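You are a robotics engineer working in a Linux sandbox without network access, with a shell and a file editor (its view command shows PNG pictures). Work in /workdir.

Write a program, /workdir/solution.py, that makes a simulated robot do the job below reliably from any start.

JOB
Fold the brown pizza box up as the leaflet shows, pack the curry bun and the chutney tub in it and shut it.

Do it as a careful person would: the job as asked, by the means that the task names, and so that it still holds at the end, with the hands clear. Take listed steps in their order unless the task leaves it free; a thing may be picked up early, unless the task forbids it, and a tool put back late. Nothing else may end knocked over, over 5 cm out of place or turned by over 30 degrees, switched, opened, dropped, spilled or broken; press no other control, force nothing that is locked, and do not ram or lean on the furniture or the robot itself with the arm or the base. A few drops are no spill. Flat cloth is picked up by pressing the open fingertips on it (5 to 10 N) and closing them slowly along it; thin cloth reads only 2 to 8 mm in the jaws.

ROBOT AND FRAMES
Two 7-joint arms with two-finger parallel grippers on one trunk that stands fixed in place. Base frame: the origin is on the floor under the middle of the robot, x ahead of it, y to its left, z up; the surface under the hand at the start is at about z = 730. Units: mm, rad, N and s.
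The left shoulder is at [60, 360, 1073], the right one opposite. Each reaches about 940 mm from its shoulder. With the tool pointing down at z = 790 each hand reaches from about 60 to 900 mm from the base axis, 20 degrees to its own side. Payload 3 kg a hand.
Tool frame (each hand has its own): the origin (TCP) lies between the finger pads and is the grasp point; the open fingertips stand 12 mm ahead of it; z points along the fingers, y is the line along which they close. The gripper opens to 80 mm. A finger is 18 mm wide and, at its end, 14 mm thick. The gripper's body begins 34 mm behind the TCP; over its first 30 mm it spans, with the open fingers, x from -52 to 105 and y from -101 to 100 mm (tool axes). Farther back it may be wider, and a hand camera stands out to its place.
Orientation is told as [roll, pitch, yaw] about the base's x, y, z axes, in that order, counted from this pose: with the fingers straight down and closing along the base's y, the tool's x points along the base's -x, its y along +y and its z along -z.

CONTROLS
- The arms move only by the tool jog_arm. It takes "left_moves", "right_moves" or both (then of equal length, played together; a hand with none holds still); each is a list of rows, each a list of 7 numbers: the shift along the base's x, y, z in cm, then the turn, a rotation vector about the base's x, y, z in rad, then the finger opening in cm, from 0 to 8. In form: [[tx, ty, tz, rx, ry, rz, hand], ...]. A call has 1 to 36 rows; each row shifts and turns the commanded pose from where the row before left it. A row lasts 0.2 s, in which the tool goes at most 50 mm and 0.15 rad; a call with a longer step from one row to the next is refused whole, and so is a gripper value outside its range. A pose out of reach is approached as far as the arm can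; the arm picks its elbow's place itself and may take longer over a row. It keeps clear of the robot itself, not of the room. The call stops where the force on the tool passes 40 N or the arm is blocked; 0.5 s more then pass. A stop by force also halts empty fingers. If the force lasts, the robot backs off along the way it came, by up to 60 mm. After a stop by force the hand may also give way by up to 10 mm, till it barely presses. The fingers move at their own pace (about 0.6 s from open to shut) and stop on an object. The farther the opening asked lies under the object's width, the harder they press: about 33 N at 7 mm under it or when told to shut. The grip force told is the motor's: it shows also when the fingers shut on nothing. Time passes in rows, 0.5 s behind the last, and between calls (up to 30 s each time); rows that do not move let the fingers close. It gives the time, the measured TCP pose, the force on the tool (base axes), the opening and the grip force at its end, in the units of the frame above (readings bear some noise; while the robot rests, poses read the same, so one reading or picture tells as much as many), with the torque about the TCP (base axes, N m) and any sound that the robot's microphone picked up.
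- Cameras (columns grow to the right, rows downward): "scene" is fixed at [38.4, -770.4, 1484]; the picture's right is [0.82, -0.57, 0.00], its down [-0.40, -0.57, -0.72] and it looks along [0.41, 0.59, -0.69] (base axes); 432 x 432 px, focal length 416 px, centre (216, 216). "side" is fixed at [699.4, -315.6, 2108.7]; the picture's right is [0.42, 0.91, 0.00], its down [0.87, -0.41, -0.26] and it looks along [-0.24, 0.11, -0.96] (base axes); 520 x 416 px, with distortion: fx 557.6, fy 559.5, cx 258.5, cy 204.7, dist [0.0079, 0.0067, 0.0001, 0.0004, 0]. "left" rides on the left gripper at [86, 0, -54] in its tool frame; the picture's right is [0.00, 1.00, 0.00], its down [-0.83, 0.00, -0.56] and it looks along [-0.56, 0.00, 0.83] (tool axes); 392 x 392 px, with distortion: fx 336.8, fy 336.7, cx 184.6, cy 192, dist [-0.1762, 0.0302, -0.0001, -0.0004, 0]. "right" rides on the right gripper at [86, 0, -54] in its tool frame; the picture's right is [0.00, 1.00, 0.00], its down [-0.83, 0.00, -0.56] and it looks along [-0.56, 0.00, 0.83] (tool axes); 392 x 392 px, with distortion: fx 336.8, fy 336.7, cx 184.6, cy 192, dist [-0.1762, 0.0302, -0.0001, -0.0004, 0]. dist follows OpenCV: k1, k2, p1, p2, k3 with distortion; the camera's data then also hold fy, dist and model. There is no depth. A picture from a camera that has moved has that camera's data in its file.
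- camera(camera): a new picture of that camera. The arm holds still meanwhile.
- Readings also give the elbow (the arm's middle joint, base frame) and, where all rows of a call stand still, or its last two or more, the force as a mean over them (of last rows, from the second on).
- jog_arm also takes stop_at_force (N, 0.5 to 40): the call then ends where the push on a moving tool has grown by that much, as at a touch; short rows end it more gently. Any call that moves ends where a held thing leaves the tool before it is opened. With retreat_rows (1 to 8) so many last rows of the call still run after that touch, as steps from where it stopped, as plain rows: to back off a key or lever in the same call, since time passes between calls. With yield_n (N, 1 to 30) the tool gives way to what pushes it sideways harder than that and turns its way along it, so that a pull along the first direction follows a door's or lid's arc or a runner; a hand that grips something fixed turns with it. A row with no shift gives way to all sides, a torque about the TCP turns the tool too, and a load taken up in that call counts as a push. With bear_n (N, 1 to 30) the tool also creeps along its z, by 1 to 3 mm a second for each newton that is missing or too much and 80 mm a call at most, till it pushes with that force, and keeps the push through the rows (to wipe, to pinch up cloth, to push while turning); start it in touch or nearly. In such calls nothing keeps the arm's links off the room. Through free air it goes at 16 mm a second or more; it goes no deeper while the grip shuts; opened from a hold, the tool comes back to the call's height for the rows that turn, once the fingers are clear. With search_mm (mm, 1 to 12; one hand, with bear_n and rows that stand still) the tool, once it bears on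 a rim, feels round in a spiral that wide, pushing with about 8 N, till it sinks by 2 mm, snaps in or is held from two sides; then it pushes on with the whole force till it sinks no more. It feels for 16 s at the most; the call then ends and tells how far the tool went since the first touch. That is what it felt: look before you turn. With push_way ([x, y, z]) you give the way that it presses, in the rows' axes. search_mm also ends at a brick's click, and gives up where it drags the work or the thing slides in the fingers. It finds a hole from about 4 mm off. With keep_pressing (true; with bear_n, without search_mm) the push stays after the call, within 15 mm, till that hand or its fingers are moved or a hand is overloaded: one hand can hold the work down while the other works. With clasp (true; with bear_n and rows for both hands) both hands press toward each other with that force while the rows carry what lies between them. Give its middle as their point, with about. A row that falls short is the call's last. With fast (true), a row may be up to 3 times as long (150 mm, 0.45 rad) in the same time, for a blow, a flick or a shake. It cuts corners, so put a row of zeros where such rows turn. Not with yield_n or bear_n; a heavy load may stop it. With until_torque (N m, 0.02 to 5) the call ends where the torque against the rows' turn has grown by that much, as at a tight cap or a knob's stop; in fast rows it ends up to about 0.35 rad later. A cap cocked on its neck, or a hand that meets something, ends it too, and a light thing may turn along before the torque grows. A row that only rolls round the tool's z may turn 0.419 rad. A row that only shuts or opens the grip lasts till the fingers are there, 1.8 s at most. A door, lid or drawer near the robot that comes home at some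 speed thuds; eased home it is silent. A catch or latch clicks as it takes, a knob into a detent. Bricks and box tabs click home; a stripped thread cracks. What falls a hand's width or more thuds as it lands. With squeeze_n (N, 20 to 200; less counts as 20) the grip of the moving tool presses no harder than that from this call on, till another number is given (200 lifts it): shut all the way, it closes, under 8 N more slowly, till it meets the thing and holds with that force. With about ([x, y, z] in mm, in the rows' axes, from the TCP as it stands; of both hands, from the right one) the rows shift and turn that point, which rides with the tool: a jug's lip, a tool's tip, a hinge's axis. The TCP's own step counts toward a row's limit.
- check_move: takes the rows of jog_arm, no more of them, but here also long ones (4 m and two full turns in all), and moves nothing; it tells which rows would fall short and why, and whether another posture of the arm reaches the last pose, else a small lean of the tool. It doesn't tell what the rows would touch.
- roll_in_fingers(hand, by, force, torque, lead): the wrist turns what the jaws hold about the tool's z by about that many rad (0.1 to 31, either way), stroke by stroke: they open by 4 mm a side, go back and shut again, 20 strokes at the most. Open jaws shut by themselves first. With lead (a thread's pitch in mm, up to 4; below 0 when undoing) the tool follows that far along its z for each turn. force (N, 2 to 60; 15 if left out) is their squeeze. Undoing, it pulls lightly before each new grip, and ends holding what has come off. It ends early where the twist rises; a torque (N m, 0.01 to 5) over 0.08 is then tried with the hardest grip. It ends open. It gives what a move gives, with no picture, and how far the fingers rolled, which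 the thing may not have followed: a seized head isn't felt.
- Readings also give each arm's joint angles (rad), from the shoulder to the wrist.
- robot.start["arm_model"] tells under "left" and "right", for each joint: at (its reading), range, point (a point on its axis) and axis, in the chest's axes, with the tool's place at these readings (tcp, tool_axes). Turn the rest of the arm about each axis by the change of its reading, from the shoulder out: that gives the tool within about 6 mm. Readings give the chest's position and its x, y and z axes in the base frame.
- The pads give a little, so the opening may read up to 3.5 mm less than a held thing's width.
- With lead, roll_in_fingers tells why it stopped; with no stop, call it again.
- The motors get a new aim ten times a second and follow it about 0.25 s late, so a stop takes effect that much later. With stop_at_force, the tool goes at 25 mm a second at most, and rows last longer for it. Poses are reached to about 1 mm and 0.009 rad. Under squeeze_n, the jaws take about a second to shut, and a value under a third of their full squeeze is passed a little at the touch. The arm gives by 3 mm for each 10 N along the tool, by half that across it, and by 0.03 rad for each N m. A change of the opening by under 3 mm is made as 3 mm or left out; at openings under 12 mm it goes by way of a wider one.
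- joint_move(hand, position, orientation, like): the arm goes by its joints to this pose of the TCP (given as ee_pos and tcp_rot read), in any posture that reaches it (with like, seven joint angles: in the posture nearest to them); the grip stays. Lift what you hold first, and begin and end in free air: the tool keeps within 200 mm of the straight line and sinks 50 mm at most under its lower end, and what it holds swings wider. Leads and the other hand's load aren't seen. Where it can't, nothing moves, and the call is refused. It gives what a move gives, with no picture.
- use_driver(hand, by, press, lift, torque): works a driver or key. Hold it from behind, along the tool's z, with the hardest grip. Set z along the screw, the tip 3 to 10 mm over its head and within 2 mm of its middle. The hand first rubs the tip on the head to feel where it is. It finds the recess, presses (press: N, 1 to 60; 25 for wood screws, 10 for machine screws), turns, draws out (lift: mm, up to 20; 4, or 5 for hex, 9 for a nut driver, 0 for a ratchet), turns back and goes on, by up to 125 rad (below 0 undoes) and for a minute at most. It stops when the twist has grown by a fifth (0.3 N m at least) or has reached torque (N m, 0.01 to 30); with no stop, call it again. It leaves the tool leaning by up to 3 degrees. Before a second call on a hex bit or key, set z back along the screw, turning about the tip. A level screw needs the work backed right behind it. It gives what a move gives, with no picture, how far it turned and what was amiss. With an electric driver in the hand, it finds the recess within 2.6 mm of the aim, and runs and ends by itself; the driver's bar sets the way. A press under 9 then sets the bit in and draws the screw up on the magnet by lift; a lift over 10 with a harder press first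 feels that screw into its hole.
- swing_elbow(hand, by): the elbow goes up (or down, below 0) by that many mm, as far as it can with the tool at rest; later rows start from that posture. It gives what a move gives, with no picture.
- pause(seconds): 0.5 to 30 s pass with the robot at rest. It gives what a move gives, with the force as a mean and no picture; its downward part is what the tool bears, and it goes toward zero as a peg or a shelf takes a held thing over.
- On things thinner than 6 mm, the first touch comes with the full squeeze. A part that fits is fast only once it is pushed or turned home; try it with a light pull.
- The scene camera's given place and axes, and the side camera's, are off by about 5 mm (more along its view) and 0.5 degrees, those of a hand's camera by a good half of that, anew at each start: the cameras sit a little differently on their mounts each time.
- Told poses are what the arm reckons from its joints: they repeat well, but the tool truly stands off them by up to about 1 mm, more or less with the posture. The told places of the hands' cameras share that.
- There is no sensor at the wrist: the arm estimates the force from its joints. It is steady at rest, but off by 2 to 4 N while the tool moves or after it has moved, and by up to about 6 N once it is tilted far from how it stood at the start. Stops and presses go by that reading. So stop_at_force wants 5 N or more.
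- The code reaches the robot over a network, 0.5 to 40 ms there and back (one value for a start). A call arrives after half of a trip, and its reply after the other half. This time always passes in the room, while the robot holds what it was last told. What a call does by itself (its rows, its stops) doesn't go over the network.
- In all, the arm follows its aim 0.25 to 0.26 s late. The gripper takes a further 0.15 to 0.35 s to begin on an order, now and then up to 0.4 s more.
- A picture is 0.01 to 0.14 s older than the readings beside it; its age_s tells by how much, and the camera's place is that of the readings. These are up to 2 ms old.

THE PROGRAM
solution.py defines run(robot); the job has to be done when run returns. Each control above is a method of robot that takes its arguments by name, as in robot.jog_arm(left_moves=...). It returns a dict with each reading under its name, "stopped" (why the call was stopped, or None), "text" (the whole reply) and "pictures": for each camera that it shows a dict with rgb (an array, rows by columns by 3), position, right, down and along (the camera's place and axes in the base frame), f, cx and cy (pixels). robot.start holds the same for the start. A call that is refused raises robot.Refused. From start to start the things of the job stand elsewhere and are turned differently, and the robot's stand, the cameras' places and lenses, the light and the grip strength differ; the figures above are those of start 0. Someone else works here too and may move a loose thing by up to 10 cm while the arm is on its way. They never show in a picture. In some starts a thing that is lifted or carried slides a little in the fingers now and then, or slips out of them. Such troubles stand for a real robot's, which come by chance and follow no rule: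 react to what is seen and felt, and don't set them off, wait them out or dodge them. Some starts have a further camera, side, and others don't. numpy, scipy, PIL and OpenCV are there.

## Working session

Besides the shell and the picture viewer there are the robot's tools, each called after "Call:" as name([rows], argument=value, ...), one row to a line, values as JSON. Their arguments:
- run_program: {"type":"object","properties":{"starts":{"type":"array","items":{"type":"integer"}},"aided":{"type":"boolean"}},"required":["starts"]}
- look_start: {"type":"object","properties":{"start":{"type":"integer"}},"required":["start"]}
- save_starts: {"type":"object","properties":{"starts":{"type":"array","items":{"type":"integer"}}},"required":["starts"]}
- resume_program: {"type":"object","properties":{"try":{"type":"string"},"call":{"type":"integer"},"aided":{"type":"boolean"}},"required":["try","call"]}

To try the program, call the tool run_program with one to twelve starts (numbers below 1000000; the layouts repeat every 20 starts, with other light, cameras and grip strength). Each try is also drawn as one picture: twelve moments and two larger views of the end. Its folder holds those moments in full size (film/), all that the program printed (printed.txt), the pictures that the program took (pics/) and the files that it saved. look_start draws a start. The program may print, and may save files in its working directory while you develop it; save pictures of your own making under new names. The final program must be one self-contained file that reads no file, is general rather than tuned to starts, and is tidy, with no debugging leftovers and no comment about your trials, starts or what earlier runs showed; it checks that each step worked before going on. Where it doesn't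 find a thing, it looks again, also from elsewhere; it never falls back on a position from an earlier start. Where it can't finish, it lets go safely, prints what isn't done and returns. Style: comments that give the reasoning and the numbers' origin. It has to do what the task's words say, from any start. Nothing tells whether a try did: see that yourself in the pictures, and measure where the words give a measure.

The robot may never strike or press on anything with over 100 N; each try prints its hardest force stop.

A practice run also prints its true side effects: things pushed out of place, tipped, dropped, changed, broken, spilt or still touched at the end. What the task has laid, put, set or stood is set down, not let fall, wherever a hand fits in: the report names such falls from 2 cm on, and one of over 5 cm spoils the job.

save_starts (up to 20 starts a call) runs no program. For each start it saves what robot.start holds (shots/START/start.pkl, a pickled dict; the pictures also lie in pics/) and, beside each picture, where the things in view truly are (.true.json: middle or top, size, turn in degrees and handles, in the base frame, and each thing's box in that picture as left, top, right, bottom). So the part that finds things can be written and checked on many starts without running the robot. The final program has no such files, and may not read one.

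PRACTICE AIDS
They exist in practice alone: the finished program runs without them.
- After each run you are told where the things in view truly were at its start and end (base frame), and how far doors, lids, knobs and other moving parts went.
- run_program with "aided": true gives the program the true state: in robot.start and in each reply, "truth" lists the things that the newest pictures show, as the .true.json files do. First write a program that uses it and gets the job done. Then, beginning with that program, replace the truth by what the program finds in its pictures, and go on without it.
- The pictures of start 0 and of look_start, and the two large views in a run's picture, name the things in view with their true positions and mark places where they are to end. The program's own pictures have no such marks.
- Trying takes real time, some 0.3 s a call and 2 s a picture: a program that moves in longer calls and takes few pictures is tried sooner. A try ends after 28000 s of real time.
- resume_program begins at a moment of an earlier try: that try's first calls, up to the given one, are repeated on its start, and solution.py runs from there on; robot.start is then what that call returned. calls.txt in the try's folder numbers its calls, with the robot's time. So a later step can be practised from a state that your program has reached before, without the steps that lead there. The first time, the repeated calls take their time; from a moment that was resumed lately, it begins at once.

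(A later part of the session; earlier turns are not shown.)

Call:
run_program(starts=[9,4,12], aided=true)

```text
start 9: the program ran to its end; ended at 164 s after 139 calls; force stops 8, the hardest at 40 N; side effects: none; picture: runs/082_start9/film.png
truly, at the start (base frame, mm): brown pizza box middle [463.0, -157.0, 731.0], turned 177.0 degrees; curry bun middle [523.0, 164.0, 757.0], turned -74.0 degrees; brown pizza box inside top [463.0, -158.0, 733.0], turned 177.0 degrees; chutney tub middle [418.0, 134.0, 756.0], turned -74.0 degrees; pizza box leaflet middle [732.0, -244.0, 863.0], turned -98.0 degrees; serving board middle [485.0, 153.0, 736.0], turned -74.0 degrees; brown pizza box left back ear middle [565.0, -275.0, 731.0], turned to 0.0 degrees (shut 90.0, open 0.0); brown pizza box left lid wing middle [550.0, -386.0, 731.0], turned to 0.0 degrees (shut 90.0, open 0.0); brown pizza box left side middle [571.0, -162.0, 731.0], turned to 0.0 degrees (shut 90.0, open 0.0); brown pizza box back wall middle [457.0, -270.0, 731.0], turned to -0.0 degrees (shut 90.0, open 0.0); brown pizza box lid middle [452.0, -378.0, 731.0], turned to 0.0 degrees (shut 90.0, open 0.0); brown pizza box inner wall middle [472.0, 6.0, 731.0], turned to 0.0 degrees (shut 90.0, open 0.0); brown pizza box wall top middle [470.0, -19.0, 731.0], turned to 0.0 degrees (shut 90.0, open 0.0); brown pizza box left front ear middle [577.0, -47.0, 731.0], turned to -0.0 degrees (shut 90.0, open 0.0); teal t-shirt middle [521.0, 540.0, 752.0], its own corners (two of the hem, then the upper outer ends) [[471.0, 517.0, 733.0], [526.0, 546.0, 732.0], [554.0, 478.0, 731.0], [478.0, 655.0, 731.0]], the middle of its top edge [567.0, 575.0, 732.0], 22% lying open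; brown pizza box lid flap middle [446.0, -481.0, 731.0], turned to 0.0 degrees (shut 90.0, open 0.0)
truly, at the end (base frame, mm): brown pizza box middle [470.0, -157.0, 732.0], turned 177.0 degrees; curry bun middle [523.0, 164.0, 757.0], turned -74.0 degrees; brown pizza box inside top [470.0, -159.0, 733.0], turned 177.0 degrees; chutney tub middle [418.0, 134.0, 756.0], turned -74.0 degrees; brown pizza box lid middle [458.0, -378.0, 731.0], turned to 0.0 degrees (shut 90.0, open 0.0); brown pizza box back wall middle [464.0, -270.0, 732.0], turned to -0.1 degrees (shut 90.0, open 0.0); brown pizza box left lid wing middle [557.0, -386.0, 732.0], turned to 0.4 degrees (shut 90.0, open 0.0); brown pizza box right lid wing middle [360.0, -375.0, 732.0], turned to 0.7 degrees (shut 90.0, open 0.0); brown pizza box lid flap middle [453.0, -481.0, 732.0], turned to 0.2 degrees (shut 90.0, open 0.0); brown pizza box left back ear middle [572.0, -275.0, 732.0], turned to 0.0 degrees (shut 90.0, open 0.0); brown pizza box right back ear middle [357.0, -263.0, 732.0], turned to 0.0 degrees (shut 90.0, open 0.0); brown pizza box inner wall middle [479.0, 6.0, 732.0], turned to -0.0 degrees (shut 90.0, open 0.0); brown pizza box wall top middle [478.0, -19.0, 732.0], turned to -0.0 degrees (shut 90.0, open 0.0); brown pizza box front wall middle [477.0, -44.0, 732.0], turned to 0.0 degrees (shut 90.0, open 0.0); brown pizza box right front ear middle [369.0, -36.0, 732.0], turned to 0.0 degrees (shut 90.0, open 0.0); brown pizza box left front ear middle [585.0, -48.0, 732.0], turned to 0.0 degrees (shut 90.0, open 0.0)
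truly, parts that move: brown pizza box left back ear turns from 90 (shut) to 0 (open) degrees: 0 at the start, 0 to 0 on the way, 0 at the end; brown pizza box left lid wing turns from 90 (shut) to 0 (open) degrees: 0 at the start, 0 to 0.4 on the way, 0.4 at the end; brown pizza box left side turns from 90 (shut) to 0 (open) degrees: 0 at the start, 0 to 0 on the way, 0 at the end; brown pizza box back wall turns from 90 (shut) to 0 (open) degrees: -0 at the start, -0.1 to -0 on the way, -0.1 at the end; brown pizza box lid turns from 90 (shut) to 0 (open) degrees: 0 at the start, 0 to 0.1 on the way, 0 at the end; brown pizza box inner wall turns from 90 (shut) to 0 (open) degrees: 0 at the start, 0 to 0 on the way, -0 at the end; brown pizza box wall top turns from 90 (shut) to 0 (open) degrees: 0 at the start, 0 to 0 on the way, -0 at the end; brown pizza box left front ear turns from 90 (shut) to 0 (open) degrees: -0 at the start, -0 to -0 on the way, 0 at the end
The box is folded, packed and shut.

start 4: the program ran to its end; ended at 290 s after 176 calls; force stops 7, the hardest at 40 N; side effects: none; picture: runs/082_start4/film.png
truly, at the start (base frame, mm): brown pizza box middle [441.0, -192.0, 731.0], turned 177.0 degrees; curry bun middle [603.0, 105.0, 757.0], turned 141.0 degrees; brown pizza box inside top [441.0, -194.0, 733.0], turned 177.0 degrees; chutney tub middle [672.0, 191.0, 756.0], turned 141.0 degrees; serving board middle [628.0, 136.0, 736.0], turned 141.0 degrees; pizza box leaflet middle [787.0, -308.0, 863.0], turned -98.0 degrees; brown pizza box left back ear middle [543.0, -310.0, 731.0], turned to 0.0 degrees (shut 90.0, open 0.0); brown pizza box left lid wing middle [528.0, -421.0, 731.0], turned to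 0.0 degrees (shut 90.0, open 0.0); brown pizza box back wall middle [435.0, -305.0, 731.0], turned to -0.0 degrees (shut 90.0, open 0.0); brown pizza box lid middle [430.0, -413.0, 731.0], turned to 0.0 degrees (shut 90.0, open 0.0); brown pizza box left side middle [549.0, -198.0, 731.0], turned to 0.0 degrees (shut 90.0, open 0.0); brown pizza box inner wall middle [449.0, -30.0, 731.0], turned to 0.0 degrees (shut 90.0, open 0.0); brown pizza box left front ear middle [554.0, -82.0, 731.0], turned to -0.0 degrees (shut 90.0, open 0.0); brown pizza box wall top middle [448.0, -54.0, 731.0], turned to -0.0 degrees (shut 90.0, open 0.0); teal t-shirt middle [571.0, 490.0, 752.0], its own corners (two of the hem, then the upper outer ends) [[521.0, 467.0, 733.0], [576.0, 496.0, 732.0], [604.0, 428.0, 731.0], [528.0, 605.0, 731.0]], the middle of its top edge [617.0, 525.0, 732.0], 22% lying open; brown pizza box lid flap middle [424.0, -517.0, 731.0], turned to 0.0 degrees (shut 90.0, open 0.0)
truly, at the end (base frame, mm): brown pizza box middle [445.0, -174.0, 732.0], turned 176.0 degrees; curry bun middle [603.0, 105.0, 757.0], turned 141.0 degrees; brown pizza box inside top [445.0, -175.0, 733.0], turned 176.0 degrees; chutney tub middle [672.0, 191.0, 756.0], turned 141.0 degrees; brown pizza box right lid wing middle [332.0, -391.0, 732.0], turned to 1.0 degrees (shut 90.0, open 0.0); brown pizza box right back ear middle [330.0, -279.0, 732.0], turned to 0.2 degrees (shut 90.0, open 0.0); brown pizza box lid middle [431.0, -394.0, 731.0], turned to 0.1 degrees (shut 90.0, open 0.0); brown pizza box back wall middle [438.0, -287.0, 732.0], turned to -0.1 degrees (shut 90.0, open 0.0); brown pizza box lid flap middle [424.0, -498.0, 732.0], turned to 0.8 degrees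 (shut 90.0, open 0.0); brown pizza box inner wall middle [456.0, -11.0, 732.0], turned to 0.0 degrees (shut 90.0, open 0.0); brown pizza box wall top middle [455.0, -36.0, 732.0], turned to 0.0 degrees (shut 90.0, open 0.0); brown pizza box front wall middle [453.0, -61.0, 732.0], turned to 0.0 degrees (shut 90.0, open 0.0); brown pizza box left lid wing middle [529.0, -404.0, 732.0], turned to 1.1 degrees (shut 90.0, open 0.0); brown pizza box right side middle [338.0, -166.0, 732.0], turned to 0.0 degrees (shut 90.0, open 0.0); brown pizza box right front ear middle [345.0, -51.0, 732.0], turned to 0.1 degrees (shut 90.0, open 0.0); brown pizza box left back ear middle [546.0, -293.0, 732.0], turned to 0.2 degrees (shut 90.0, open 0.0)
truly, parts that move: brown pizza box left back ear turns from 90 (shut) to 0 (open) degrees: 0 at the start, 0 to 0.2 on the way, 0.2 at the end; brown pizza box left lid wing turns from 90 (shut) to 0 (open) degrees: 0 at the start, 0 to 2.1 on the way, 1.1 at the end; brown pizza box back wall turns from 90 (shut) to 0 (open) degrees: -0 at the start, -0.6 to -0 on the way, -0.1 at the end; brown pizza box lid turns from 90 (shut) to 0 (open) degrees: 0 at the start, 0 to 0.5 on the way, 0.1 at the end; brown pizza box left side turns from 90 (shut) to 0 (open) degrees: 0 at the start, 0 to 0.4 on the way, 0.4 at the end; brown pizza box inner wall turns from 90 (shut) to 0 (open) degrees: 0 at the start, 0 to 0 on the way, 0 at the end; brown pizza box left front ear turns from 90 (shut) to 0 (open) degrees: -0 at the start, -0 to 0.1 on the way, 0.1 at the end; brown pizza box wall top turns from 90 (shut) to 0 (open) degrees: -0 at the start, -0 to -0 on the way, 0 at the end
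The box is folded, packed and shut.

start 12: the program ran to its end; ended at 173 s after 115 calls; force stops 6, the hardest at 40 N; side effects: none; picture: runs/082_start12/film.png
truly, at the start (base frame, mm): brown pizza box middle [425.0, -134.0, 731.0], turned 177.0 degrees; curry bun middle [390.0, 137.0, 757.0], turned 112.0 degrees; brown pizza box inside top [425.0, -135.0, 733.0], turned 177.0 degrees; chutney tub middle [492.0, 179.0, 756.0], turned 112.0 degrees; pizza box leaflet middle [728.0, -242.0, 863.0], turned -90.0 degrees; brown pizza box left lid wing middle [513.0, -362.0, 731.0], turned to 0.0 degrees (shut 90.0, open 0.0); brown pizza box left back ear middle [528.0, -251.0, 731.0], turned to 0.0 degrees (shut 90.0, open 0.0); brown pizza box lid middle [415.0, -355.0, 731.0], turned to 0.0 degrees (shut 90.0, open 0.0); brown pizza box back wall middle [420.0, -247.0, 731.0], turned to -0.0 degrees (shut 90.0, open 0.0); brown pizza box left side middle [533.0, -139.0, 731.0], turned to 0.0 degrees (shut 90.0, open 0.0); brown pizza box lid flap middle [410.0, -458.0, 731.0], turned to 0.0 degrees (shut 90.0, open 0.0); serving board middle [427.0, 152.0, 736.0], turned 112.0 degrees; brown pizza box right lid wing middle [316.0, -353.0, 731.0], turned to 0.0 degrees (shut 90.0, open 0.0); brown pizza box right back ear middle [312.0, -241.0, 731.0], turned to 0.0 degrees (shut 90.0, open 0.0); brown pizza box left front ear middle [539.0, -24.0, 731.0], turned to -0.0 degrees (shut 90.0, open 0.0); brown pizza box inner wall middle [433.0, 29.0, 731.0], turned to 0.0 degrees (shut 90.0, open 0.0)
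truly, at the end (base frame, mm): brown pizza box middle [428.0, -128.0, 732.0], turned 175.0 degrees; curry bun middle [390.0, 137.0, 757.0], turned 112.0 degrees; brown pizza box inside top [428.0, -130.0, 733.0], turned 175.0 degrees; chutney tub middle [492.0, 179.0, 756.0], turned 112.0 degrees; brown pizza box lid middle [409.0, -349.0, 731.0], turned to 0.1 degrees (shut 90.0, open 0.0); brown pizza box right lid wing middle [310.0, -343.0, 732.0], turned to 1.1 degrees (shut 90.0, open 0.0); brown pizza box back wall middle [418.0, -241.0, 732.0], turned to -0.1 degrees (shut 90.0, open 0.0); brown pizza box right back ear middle [311.0, -231.0, 732.0], turned to 0.0 degrees (shut 90.0, open 0.0); brown pizza box inner wall middle [441.0, 34.0, 732.0], turned to -0.0 degrees (shut 90.0, open 0.0); brown pizza box wall top middle [439.0, 9.0, 732.0], turned to -0.0 degrees (shut 90.0, open 0.0); brown pizza box lid flap middle [400.0, -452.0, 732.0], turned to 0.3 degrees (shut 90.0, open 0.0); brown pizza box front wall middle [437.0, -15.0, 732.0], turned to 0.0 degrees (shut 90.0, open 0.0); brown pizza box left lid wing middle [507.0, -360.0, 732.0], turned to 1.0 degrees (shut 90.0, open 0.0); brown pizza box left back ear middle [526.0, -250.0, 732.0], turned to 0.0 degrees (shut 90.0, open 0.0); serving board middle [427.0, 152.0, 736.0], turned 112.0 degrees; brown pizza box right front ear middle [330.0, -4.0, 732.0], turned to 0.0 degrees (shut 90.0, open 0.0)
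truly, parts that move: brown pizza box left lid wing turns from 90 (shut) to 0 (open) degrees: 0 at the start, 0 to 2 on the way, 1 at the end; brown pizza box left back ear turns from 90 (shut) to 0 (open) degrees: 0 at the start, 0 to 0 on the way, 0 at the end; brown pizza box lid turns from 90 (shut) to 0 (open) degrees: 0 at the start, 0 to 0.1 on the way, 0.1 at the end; brown pizza box back wall turns from 90 (shut) to 0 (open) degrees: -0 at the start, -0.2 to -0 on the way, -0.1 at the end; brown pizza box left side turns from 90 (shut) to 0 (open) degrees: 0 at the start, 0 to 0 on the way, 0 at the end; brown pizza box lid flap turns from 90 (shut) to 0 (open) degrees: 0 at the start, 0 to 0.3 on the way, 0.3 at the end; brown pizza box right lid wing turns from 90 (shut) to 0 (open) degrees: 0 at the start, 0 to 2.4 on the way, 1.1 at the end; brown pizza box right back ear turns from 90 (shut) to 0 (open) degrees: 0 at the start, 0 to 0 on the way, 0 at the end
Could not exp: stopped in row 7 (right hand): the force on the tool passed its limit at 40 N (the readings are from after the stop); the commanded pose is now the measured one
Not done: exp
```

```bash
cd /workdir; for s in 9 4 12; do ./lg 082_start$s '@@|!!|real' 330; done
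```

```text
@@ drag 12 [-2.9  1.2 18. ] [-8.8  0.2 21.7] [-8.7  0.3 21.7] [10. -1.  0.] ok
@@ drag -12 [-7.6 -1.2 20.4] [ 4.8  0.6 16.5] [ 4.7  0.4 16.5] [-8.  1.  0.] ok
@@ close 22 {} ['23 ok g62/5', '22 ok g62/2', '21 STOP row 2 ( F passed its limit at 40 N (the reading g76/0']
@@ close 32 {} ['34 STOP row 2 ( F passed its limit at 40 N (the reading g73/0', '34 STOP row 2 ( F passed its limit at 40 N (the reading g78/1', '33 STOP row 2 ( F passed its limit at 40 N (the reading g73/0']
@@ close 32 {'squeeze_n': 20} ['33 STOP row 2 ( F passed its limit at 40 N (the reading g76/0', '34 STOP row 2 ( F passed its limit at 40 N (the reading g76/0', '33 STOP row 2 ( F passed its limit at 40 N (the reading g75/0']
@@ close 15 {'stop_at_force': 6} ['16 STOP row 2 ( F changed by as much as was asked; the  g73/0', '14 STOP row 2 ( F changed by as much as was asked; the  g73/0', '16 STOP row 2 ( F changed by as much as was asked; the  g73/0']
@@ close 15 {'stop_at_force': 12} ['16 STOP row 2 ( F changed by as much as was asked; the  g73/0', '14 STOP row 2 ( F changed by as much as was asked; the  g73/0', '14 STOP row 2 ( F changed by as much as was asked; the  g73/0']
@@ close 15 {'stop_at_force': 6, 'squeeze_n': 20} ['14 STOP row 2 ( F changed by as much as was asked; the  g76/0', '16 STOP row 2 ( F changed by as much as was asked; the  g73/0', '14 STOP row 2 ( F changed by as much as was asked; the  g74/0']
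@@ close 22 {'bear_n': 22} ['22 ok g62/2', '24 STOP row 6 ( F passed its limit at 40 N (the reading g64/0', '23 ok g61/1']
real time 255 s
@@ lag7 F(-7 -1 21) ok F(-11 1 24) g2 d-3 | F(5 1 21) ok F(1 0 18) g13 d-3
@@ lag2 F(-6 -1 22) STOP row 3 ( F(-3 0 3) g0 d-2 | F(8 -1 23) ok F(-4 1 20) g13 d-2
@@ lag7hov F(-3 -1 20) ok F(-8 -1 24) g13 d-2 | F(5 2 21) ok F(3 2 21) g16 d-3
@@ lag2hov F(-1 -1 21) ok F(-9 1 22) g11 d0 | F(7 -1 21) ok F(-3 1 18) g11 d-2
@@ lag7 F(-4 -1 21) ok F(-9 0 23) g5 d-2 | F(7 -1 22) ok F(-0 0 19) g13 d-3
@@ lag2 F(-4 -1 20) STOP row 5 ( F(0 0 -1) g0 d-2 | F(6 1 23) ok F(-1 1 22) g14 d-1
@@ lag7hov F(-3 -1 20) ok F(-9 -1 23) g11 d-2 | F(8 0 23) ok F(-0 -2 22) g12 d-2
@@ lag2hov F(-1 -3 21) STOP row 5 ( F(-1 -1 2) g1 d-1 | F(7 -2 23) ok F(-3 2 17) g11 d-1
@@ lag7 F(-4 -2 21) ok F(-11 -1 22) g3 d-2 | F(8 0 22) ok F(1 0 21) g13 d-2
@@ lag2 F(-8 -0 22) STOP row 3 ( F(-2 -0 -1) g0 d-1 | F(7 0 23) STOP row 5 ( F(-1 -1 1) g0 d-4
@@ lag7hov F(0 -3 20) STOP row 5 ( F(1 -1 2) g0 d-2 | F(7 1 22) ok F(1 -1 21) g17 d-1
@@ lag2hov F(-3 -1 23) ok F(-9 0 23) g12 d2 | F(7 -2 21) STOP row 5 ( F(-0 -1 0) g0 d-4
real time 431 s
@@ lag7sq F(-3 1 21) ok F(-3 1 23) g12 d0 | F(3 1 23) ok F(3 3 22) g8 d-0
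@@ lag2sq F(-6 -1 21) STOP row 3 ( F(-2 1 4) g0 d-1 | F(1 3 24) ok F(-0 3 23) g6 d-0
@@ lag7hovsq F(-1 -0 22) ok F(0 2 17) g6 d-1 | F(6 0 21) ok F(3 1 19) g18 d-1
@@ lag2hovsq F(2 1 20) ok F(-3 0 24) g16 d1 | F(8 0 22) STOP row 5 ( F(-1 0 -0) g4 d-2
@@ lag7sq F(-2 -1 22) STOP row 3 ( F(0 0 0) g1 d-1 | F(1 0 25) ok F(3 2 22) g9 d-1
@@ lag2sq F(-2 -0 22) STOP row 3 ( F(-0 0 1) g0 d-1 | F(1 -1 21) STOP row 3 ( F(3 6 19) g0 d-3
@@ lag7hovsq F(0 -0 22) ok F(-4 1 25) g18 d1 | F(8 -2 21) ok F(2 1 20) g17 d-1
!! exp Failed('stopped in row 7 (right hand): the force on the tool passed its limit at 40 N (the readings are from after the stop); the commanded pose is now the measured one')
real time 260 s
```

```bash
cd /workdir && sed -n '/def fold_side/,/def fold_ears/p' tmp/src_bak2/e_job.py; for r in 078_start3 078_start10 078_start11 062_start1 062_start13 062_start6; do echo $r; ./lg $r 'drag_up|pinch_up|==|SHORT|STOP' 150 | grep -E '==|[LR][sw]=|fl=|fw=|SHORT|STOP' | sed 's/elbows.*//; s/(the readings.*//; s/the force on the tool passed its limit//' | sed -n '2,22p' | cut -c1-140; done
```

```text
    def fold_side(self, sign):
        edge = Edge(('side', sign), LEFT, (sign * BASE_U, 58), (sign, 0), SIDE_DEEP)
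        self.stand_by(RIGHT, -70, 130)
        self.pry(edge, self.pinch_up, 130)
        self.hold(RIGHT, -58, 130)
        self.bend(edge, edge.hook, 128, 10, dwell=20)
        self.look_from(LEFT, 130, {edge.panel: (0, 90)}, u=80 * sign)
        check(self.box[edge.panel] > 50, 'it does not stay up')

    def fold_ears(self, end, top, dwell=0):
078_start3
== fold the near side up t=16 
[33] pinch_up L(-93.1 57.7 12.2) F(-1 0 16) Rs=3
[43] pinch_up L(-95.7 57.0 13.2) F(-5 3 20) g53.8/14.0N Rs=31
[44] pinch_up L(-108.7 58.1 12.6) F(-2 0 -0) Rs=12
== move the blank to free room t=106 
== fold the far side up t=128 
[94] pinch_up L(97.3 55.7 13.0) F(-2 0 20) g52.5/11.2N Ls=26
[95] pinch_up L(108.4 57.9 12.9) F(-3 1 -0) Ls=8 box<392 -136 732 0/0>
[189] bend L(74.0 59.2 34.2) F(-3 0 -1) R(-0.6 -56.7 3.0) F(-0 -4 23) Ls=70 SHORT row 6 (row 6: the arm would meet the other arm; short by 1
[193] let_go R(-0.2 -58.1 54.4) F(1 -1 -2) SHORT row 4 (row 4: the arm would meet the other arm; short by 11.0 mm and 0.0 rad)
078_start10
== fold the near side up t=18 
[25] pinch_up L(-94.3 55.9 11.9) F(1 2 22) g52.6/14.2N Rs=29 box<356 -228 731 3/0>
[26] pinch_up L(-107.8 57.6 12.5) F(-0 -2 1) Rs=10 box<353 -227 731 3/0>
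== move the blank to free room t=78 
== fold the far side up t=96 
[77] pinch_up L(97.5 55.2 11.7) F(-0 -0 18) Ls=6
[101] pinch_up L(96.3 55.6 12.5) F(-1 4 20) g51.5/12.5N Ls=33 box<395 -241 731 2/0>
[102] pinch_up L(107.4 57.9 11.4) F(1 0 0) Ls=12
== fold the back ears in t=203 
== fold the front ears in t=231 
[141] hold R(-0.1 -61.4 6.8) F(0 -2 -2) STOP stopped in row 5 (left hand): the arm was blocked (arm near the other arm); the commanded pose 
== fold the front wall up t=279 
[173] drag_up L(1.0 140.4 10.0) F(-0 11 0) R(-0.6 -64.4 2.8) F(-1 -9 23) fw=3
[174] drag_up L(-0.3 114.4 61.6) F(1 -1 1) R(-0.5 -64.3 2.8) F(-2 -8 24) fw=0
[181] drag_up L(0.4 141.4 10.1) F(-0 14 2) R(-1.3 -63.3 3.0) F(-1 -10 24) fw=3 wt=2
[197] drag_up L(0.7 141.5 10.3) F(1 14 2) R(0.2 -62.7 3.1) F(-0 -12 24) fw=3 wt=4 iw=2
[198] drag_up L(0.4 115.6 62.3) F(1 3 2) R(0.2 -62.7 3.1) F(0 -11 25) fw=28 wt=19 iw=13 box<398 -244 731 2/0>
[199] drag_up L(0.3 148.6 82.4) F(1 -1 -1) R(0.2 -62.4 3.1) F(0 -11 24) fw=7 wt=4 iw=-0
== lock the inner wall t=361 
== move the tray within reach t=423 
== set the back ears t=442 
078_start11
== fold the near side up t=18 
[36] pinch_up L(-95.2 56.2 11.9) F(1 3 20) Rs=7
[47] pinch_up L(-95.9 55.3 12.5) F(-0 5 22) g53.0/11.7N Rs=35 box<430 -170 731 13/0>
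[48] pinch_up L(-108.1 57.2 12.7) F(0 1 0) Rs=14
== move the blank to free room t=110 
== fold the far side up t=131 
[98] pinch_up L(95.5 55.8 12.1) F(-3 3 16) Ls=5
[110] pinch_up L(98.0 55.7 12.4) F(0 1 20) g53.2/14.0N Ls=32
[111] pinch_up L(107.9 57.6 12.2) F(-1 1 -2) Ls=11
== fold the back ears in t=223 
== fold the front ears in t=251 
== fold the front wall up t=277 
[166] drag_up L(1.3 140.4 11.8) F(1 13 0) R(0.8 -64.6 3.1) F(-4 -7 28) fw=3 wt=3 iw=3 box<396 -135 731 1/0>
[167] drag_up L(1.0 115.6 62.6) F(-0 2 -0) R(0.8 -64.5 3.1) F(-3 -6 28) fw=1 wt=-0 iw=-0
[182] drag_up L(1.5 141.8 10.9) F(1 16 0) R(-0.0 -63.3 3.0) F(-3 -8 27) fw=3 wt=3 iw=2
[183] drag_up L(1.2 115.6 62.2) F(-1 1 -0) R(-0.0 -63.2 3.0) F(-2 -7 26) fw=-0 iw=-2
[191] drag_up L(0.0 116.0 62.4) F(-1 4 1) R(1.0 -63.2 3.0) F(-2 -8 26) fw=28 wt=20 iw=12
[192] drag_up L(-0.7 149.2 82.5) F(0 1 -1) R(1.0 -62.8 3.0) F(-2 -8 28) fw=7 wt=5 iw=-0
== lock the inner wall t=360 
== move the tray within reach t=422 
== set the back ears t=422 
062_start1
== fold the near side up t=17 
== move the blank to free room t=69 
== fold the far side up t=89 
== fold the back ears in t=152 
== fold the front ears in t=177 
== fold the front wall up t=201 
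== lock the inner wall t=228 
== move the tray within reach t=278 
== set the back ears t=278 
== fold the near wing t=320 
== fold the far wing t=409 
== fold the flap t=525 
[270] hold L(-3.4 -184.2 12.0) F(1 2 2) SHORT row 1 (row 1: the arm is stretched; short by 4.0 mm and 0.0 rad)
[286] hold L(-2.0 -182.9 3.6) F(-3 -1 1) SHORT row 7 (row 7: the arm is stretched; short by 3.0 mm and 0.0 rad)
[302] hold L(-1.5 -184.0 13.4) F(1 0 2) SHORT row 1 (row 1: the arm is stretched; short by 4.0 mm and 0.0 rad)
062_start13
== fold the near side up t=17 
[31] pry L(-67.4 59.6 30.9) F(-0 0 -2) Rs=13 STOP stopped in row 7 (right hand):  at 40 N 
== move the blank to free room t=102 
== fold the far side up t=121 
== fold the back ears in t=171 
== fold the front ears in t=196 
== fold the front wall up t=220 
== lock the inner wall t=260 
== move the tray within reach t=309 
== set the back ears t=309 
== fold the near wing t=350 
062_start6
== fold the near side up t=15 
== move the blank to free room t=146 
== fold the far side up t=165 
== fold the back ears in t=217 
== fold the front ears in t=246 
== fold the front wall up t=272 
== lock the inner wall t=299 
[198] lock_inner_wall L(0.8 78.5 53.9) F(-1 -0 6) Lfe=77 fw=46 STOP stopped in row 9 (left hand):  at 46 N (the 
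[222] lock_inner_wall L(2.4 78.9 53.7) F(-1 1 7) g29.9/0.9N Lfe=78 fw=46 STOP stopped in row 9 (left hand):  at 
```

```bash
cd /workdir; ls; wc -l src/*; cat src/a_head.py src/b_box.py
```

```text
dev
lg
mk
pics
pv
runs
shots
solution.py
src
start0
tmp
   57 src/a_head.py
  111 src/b_box.py
  253 src/c_sight.py
   58 src/c_things.py
  148 src/d_hands.py
  689 src/e_job.py
 1316 total
import math

import cv2
import numpy as np
from scipy.optimize import least_squares
from scipy.spatial.transform import Rotation

TABLE_Z = 730.0        # told by the task
TIP_AHEAD = 12.0       # the fingertips stand this far ahead of the TCP
OPEN = 80.0            # widest opening of the jaws
FINGER_THICK = 14.0    # along the closing line
FINGER_WIDE = 18.0     # across it
LEFT, RIGHT = 'left', 'right'
OTHER = {LEFT: RIGHT, RIGHT: LEFT}
LOST = 'left the tool'  # words of the stop for a lost load


class Failed(Exception):
    """A step did not come off."""


def cos_sin(degrees):
    return math.cos(math.radians(degrees)), math.sin(math.radians(degrees))


def turn_x(degrees):
    c, s = cos_sin(degrees)
    return np.array([[1, 0, 0], [0, c, -s], [0, s, c]])


def turn_y(degrees):
    c, s = cos_sin(degrees)
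    return np.array([[c, 0, s], [0, 1, 0], [-s, 0, c]])


def turn_z(degrees):
    c, s = cos_sin(degrees)
    return np.array([[c, -s, 0], [s, c, 0], [0, 0, 1]])


def vec(*numbers):
    return np.array(numbers, float)


def unit(vectors):
    return vectors / np.linalg.norm(vectors, axis=-1, keepdims=True)


# Tool axes with the fingers straight down. Turned by a quarter, with its camera toward its own
# shoulder's side, a hand takes only 52 mm of room toward the other one, and its jaws close along u.
DOWN = np.diag([-1.0, 1.0, -1.0])
ACROSS = {LEFT: turn_z(-90) @ DOWN, RIGHT: turn_z(90) @ DOWN}


def leaning(hand, degrees):
    """The hand across, with its wrist tipped away from the other arm."""
    return turn_x(degrees if hand == RIGHT else -degrees) @ ACROSS[hand]


# --------------------------------------------------------------------------------------- the box
# Box frame: the origin is on the table under the middle of the base, v points to the front wall,
# u to the side that is farther from the robot, w up. Sizes are measured on the flat blank.

CARD = 3.0                      # thickness; the creases turn about the middle of it
BASE_U, BASE_V = 86.4, 91.6     # creases round the base
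SIDE_V, SIDE_DEEP = 88.0, 43.4  # half length and depth of a side; the ears hang on its ends
FRONT_EDGE_V = 183.0            # free edge of front wall, wall top and inner wall
LID_V, FLAP_V = -134.6, -307.5  # creases at the two ends of the lid
WING_U, WING_DEEP = 81.8, 35.2
FLAP_DEEP = 34.7
WALL_TOP = 46.6                 # height of the folded front wall
FAR, NEAR = 1, -1               # sign of u
FRONT, BACK = 1, -1             # sign of v


class Panel:
    """A flat convex piece of the blank. Its first two corners lie on the crease to its parent."""

    def __init__(self, parent, corners):
        self.parent = parent
        corners = np.array(corners, float)
        edges = np.roll(corners, -1, axis=0) - corners
        normals = unit(edges) @ [[0, -1], [1, 0]]
        normals *= np.sign((corners[0] - corners.mean(axis=0)) @ normals[0])
        self.corners, self.normals, self.limits = corners, normals, (corners * normals).sum(axis=1)
        self.pivot = vec(*corners[0], CARD / 2)
        self.axis = np.cross([*-normals[0], 0], [0, 0, 1])
        spots = [(corner + edge * part, normal)
                 for corner, edge, normal, length in zip(corners, edges, normals, np.linalg.norm(edges, axis=1))
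                 for part in np.arange(2.5, length - 2, 3) / length]
        self.rim, self.outward = (np.array(column) for column in zip(*spots))


def _panels():
    def strip(u0, v0, u1, v1):
        return [(-u0, v0), (u0, v0), (u1, v1), (-u1, v1)]

    panels = {'base': Panel(None, strip(BASE_U, -BASE_V, BASE_U, BASE_V)),
              'front wall': Panel('base', strip(87.8, BASE_V, 87.8, 134.7)),
              'wall top': Panel('front wall', strip(85.5, 134.7, 85.5, 141.6)),
              'inner wall': Panel('wall top', strip(84.3, 141.6, 81.4, FRONT_EDGE_V)),
              'back wall': Panel('base', strip(87.8, -BASE_V, 87.8, LID_V)),
              'lid': Panel('back wall', strip(82.4, LID_V, 82.4, FLAP_V)),
              'flap': Panel('lid', strip(77.2, FLAP_V, 65.2, FLAP_V - FLAP_DEEP))}
    side, wing = BASE_U + SIDE_DEEP, WING_U + WING_DEEP
    for sign in (FAR, NEAR):
        def mirrored(*corners):
            return [(sign * u, v) for u, v in corners]

        panels['side', sign] = Panel('base', mirrored(
            (BASE_U, -SIDE_V), (BASE_U, SIDE_V), (side, SIDE_V), (side, -SIDE_V)))
        panels['tab', sign] = Panel('inner wall', mirrored(
            (32, FRONT_EDGE_V), (64, FRONT_EDGE_V), (63, 185.9), (33, 185.9)))
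        panels['wing', sign] = Panel('lid', mirrored(
            (WING_U, -301.6), (WING_U, -139.8), (94.5, -144.9), (105, -156), (wing, -178), (wing, -287.2)))
        for end, tip in ((FRONT, 144.7), (BACK, 138.6)):
            panels['ear', sign, end] = Panel(('side', sign), mirrored(
                (89.3, end * SIDE_V), (127.8, end * SIDE_V), (127.8, end * (tip - 20)), (117.8, end * tip),
                (89.3, end * tip)))
    return panels


PANELS = _panels()


class Box:
    """Where the box lies ('x', 'y', 'yaw') and how far each panel is folded up, in degrees."""

    PLACE = ('x', 'y', 'yaw')

    def __init__(self, values=()):
        self.values = {**dict.fromkeys((*self.PLACE, *PANELS), 0.0), **dict(values)}

    def __getitem__(self, name):
        return self.values[name]

    def but(self, changes):
        return Box({**self.values, **dict(changes)})

    @property
    def place(self):
        return vec(*(self[name] for name in self.PLACE))

    def frames(self):
        """For each panel the turn and shift that take it from the flat blank to the base frame."""
        frames = {'base': (turn_z(self['yaw']), vec(self['x'], self['y'], TABLE_Z))}
        for name, panel in PANELS.items():
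            if panel.parent:
                turn, shift = frames[panel.parent]
                fold = cv2.Rodrigues(panel.axis * math.radians(self[name]))[0]
                frames[name] = turn @ fold, shift + turn @ (panel.pivot - fold @ panel.pivot)
        return frames

    def faces(self, eye):
        """For each panel: its frame, the eye in that frame and the height of the face seen from there."""
        for name, (turn, shift) in self.frames().items():
            own_eye = turn.T @ (eye - shift)
            yield name, turn, shift, own_eye, CARD * (own_eye[2] > CARD / 2)

    def covers(self, eye, rays):
        """Which of the rays meet a face of the card."""
        hit = np.zeros(len(rays), bool)
        for name, turn, _, own_eye, height in self.faces(eye):
            own_rays = rays @ turn
            reach = (height - own_eye[2]) / (own_rays[:, 2] + 1e-12)
            spots = own_eye[:2] + reach[:, None] * own_rays[:, :2]
            hit |= (reach > 0) & (spots @ PANELS[name].normals.T <= PANELS[name].limits).all(axis=1)
        return hit
```

```bash
cd /workdir; cat src/d_hands.py
```

```text
# ---------------------------------------------------------------------------------------- moving

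class Hands:
    """Moves the hands. Places are those of the fingertips' middle, in the frame last set."""

    # Joint angles. The left elbow is swung out by 35 degrees, which keeps the wrists apart; the right one stays
    # over its shoulder, since the room's wall may be near.
    POSTURE = {LEFT: [-0.28, 0.68, 1.15, 2.13, -0.83, 0.89, -0.2],
               RIGHT: [0.3, -0.2, -0.4, 2.3, -0.2, 0.9, -1.4]}
    SHOULDER = {LEFT: vec(60, 360), RIGHT: vec(60, -360)}
    ROWS_A_CALL = 36
    ROW_TURN = 0.13        # rad, under the 0.15 allowed

    def __init__(self, robot):
        self.robot = robot
        self.reading = robot.start
        self.aim = {hand: self.pose(hand) for hand in (LEFT, RIGHT)}
        self.grip = {LEFT: OPEN, RIGHT: OPEN}
        self.clicks = 0
        self.set_frame(0, 0, 0)

    def set_frame(self, x, y, yaw):
        self.origin, self.axes = vec(x, y, TABLE_Z), turn_z(yaw)

    def pose(self, hand):
        """Measured TCP and tool axes in the base frame."""
        turn = Rotation.from_euler('xyz', self.reading[hand + '_tcp_rot']).as_matrix()
        return vec(*self.reading[hand + '_ee_pos']), turn @ DOWN

    def _tip_of(self, tcp, tool):
        return self.axes.T @ (tcp + TIP_AHEAD * tool[:, 2] - self.origin)

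    def tip(self, hand):
        return self._tip_of(*self.pose(hand))

    def aimed_tip(self, hand):
        return self._tip_of(*self.aim[hand])

    def aimed_tool(self, hand):
        return self.axes.T @ self.aim[hand][1]

    def force(self, hand):
        return self.axes.T @ vec(*self.reading[hand + '_contact_force'])

    def opening(self, hand):
        return self.reading[hand + '_opening']

    def grip_force(self, hand):
        return self.reading[hand + '_grip_force']

    def reachable(self, hand, tip, spare=0):
        """The nearest place at that height which the arm reaches with the fingers down. The higher the
        hand, the sooner the elbow is fully bent; with some mm to spare it is not driven toward the other arm."""
        away = (self.origin + self.axes @ vec(*tip))[:2] - self.SHOULDER[hand]
        distance = np.linalg.norm(away)
        change = np.clip(distance, np.interp(tip[2], (10, 75, 170), (245, 305, 320)) + spare, 795) - distance
        return vec(*tip) + self.axes.T @ vec(*unit(away), 0) * change

    def _placed(self, tip, tool):
        tool = self.axes @ tool
        return self.origin + self.axes @ vec(*tip) - TIP_AHEAD * tool[:, 2], tool

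    def _rows(self, hand, stops, tool, grip, step, least=1):
        """Rows through the stops: each a place, or a pair of a place and tool axes. grip may be one for each."""
        tool = self.aimed_tool(hand) if tool is None else tool
        grip = self.grip[hand] if grip is None else grip
        rows, (tcp, axes) = [], self.aim[hand]
        for stop, opening in zip(stops, np.broadcast_to(grip, len(stops))):
            to_tcp, to_axes = self._placed(*stop) if len(stop) == 2 else self._placed(stop, tool)
            shift, turn = to_tcp - tcp, Rotation.from_matrix(to_axes @ axes.T).as_rotvec()
            count = max(least, math.ceil(np.linalg.norm(shift) / step), math.ceil(np.linalg.norm(turn) / self.ROW_TURN))
            rows += [[float(n) for n in (*shift / count / 10, *turn / count, opening / 10)]] * count
            tcp, axes = to_tcp, to_axes
        return rows

    def _play(self, rows, **options):
        length = max(map(len, rows.values()))
        rows = {hand: own + [[0.0] * 6 + own[-1][6:]] * (length - len(own)) for hand, own in rows.items()}
        for first in range(0, length, self.ROWS_A_CALL):
            part = {hand: own[first:first + self.ROWS_A_CALL] for hand, own in rows.items()}
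            self.reading = self.robot.jog_arm(**{hand + '_moves': own for hand, own in part.items()}, **options)
            self.clicks += self.reading['text'].count('click')
            for hand, own in part.items():
                tcp, axes = self.aim[hand]
                for row in own:
                    tcp, axes = tcp + 10 * vec(*row[:3]), Rotation.from_rotvec(row[3:6]).as_matrix() @ axes
                self.aim[hand], self.grip[hand] = (tcp, axes), 10 * own[-1][6]
            short = [f'{key}: {text}' for key, text in self.reading.items() if 'out of reach' in key]
            if self.reading['stopped'] or short:
                self.aim = {hand: self.pose(hand) for hand in self.aim}
                raise Failed(short[0] if short else self.reading['stopped'])

    def go(self, hand, *stops, tool=None, grip=None, step=40, **options):
        """Through the stops, at most step mm a row."""
        self._play({hand: self._rows(hand, stops, tool, grip, step)}, **options)

    def fly(self, hand, *stops, **options):
        """A move that ends in free air. The arm settles about 1 mm off its aim; taking the measured
        pose as the aim makes the next move correct that."""
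        self.go(hand, *stops, **options)
        self.aim[hand] = self.pose(hand)

    def fly_together(self, stops):
        """Each open hand to its stop, in step with the other, so that they keep their distance on the way."""
        count = max(len(self._rows(hand, [stop], None, OPEN, 40)) for hand, stop in stops.items())
        self._play({hand: self._rows(hand, [stop], None, OPEN, 40, count) for hand, stop in stops.items()})
        self.aim.update({hand: self.pose(hand) for hand in stops})

    def shift(self, hand, *by, **options):
        self.go(hand, self.aimed_tip(hand) + by, **options)

    def jaws(self, hand, grip, rows=3, **options):
        """A light touch that ends while the jaws move stops the call as a lost load; they go on regardless."""
        try:
            self.go(hand, *[self.aimed_tip(hand)] * rows, grip=grip, **options)
        except Failed as trouble:
            if LOST not in str(trouble):
                raise

    def press(self, hand, force):
        """From a light touch, bears down till the hand pushes with that force. Gives the force reached."""
        for _ in range(4):
            missing = force - self.force(hand)[2]
            if missing > 2:
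                self.shift(hand, 0, 0, -missing / 3.3, step=2)      # the arm gives 3 mm or more for 10 N
        return self.force(hand)[2]

    def touch_down(self, hand):
        """Lowers the hand slowly till it meets something; gives the fingertips' height there."""
        try:
            self.shift(hand, 0, 0, -4 - self.tip(hand)[2], step=2.5, stop_at_force=6)
        except Failed:
            pass
        return self.tip(hand)[2]

    def wait(self, seconds):
        self.reading = self.robot.pause(seconds=seconds)

    def take_posture(self, hand, tip, tool):
        tcp, axes = self._placed(tip, tool)
        angles = Rotation.from_matrix(axes @ DOWN.T).as_euler('xyz')
        self.reading = self.robot.joint_move(hand=hand, position=tcp.tolist(), orientation=angles.tolist(),
                                             like=self.POSTURE[hand])
        self.aim[hand] = self.pose(hand)
        if self.reading['stopped']:
            raise Failed(self.reading['stopped'])
```

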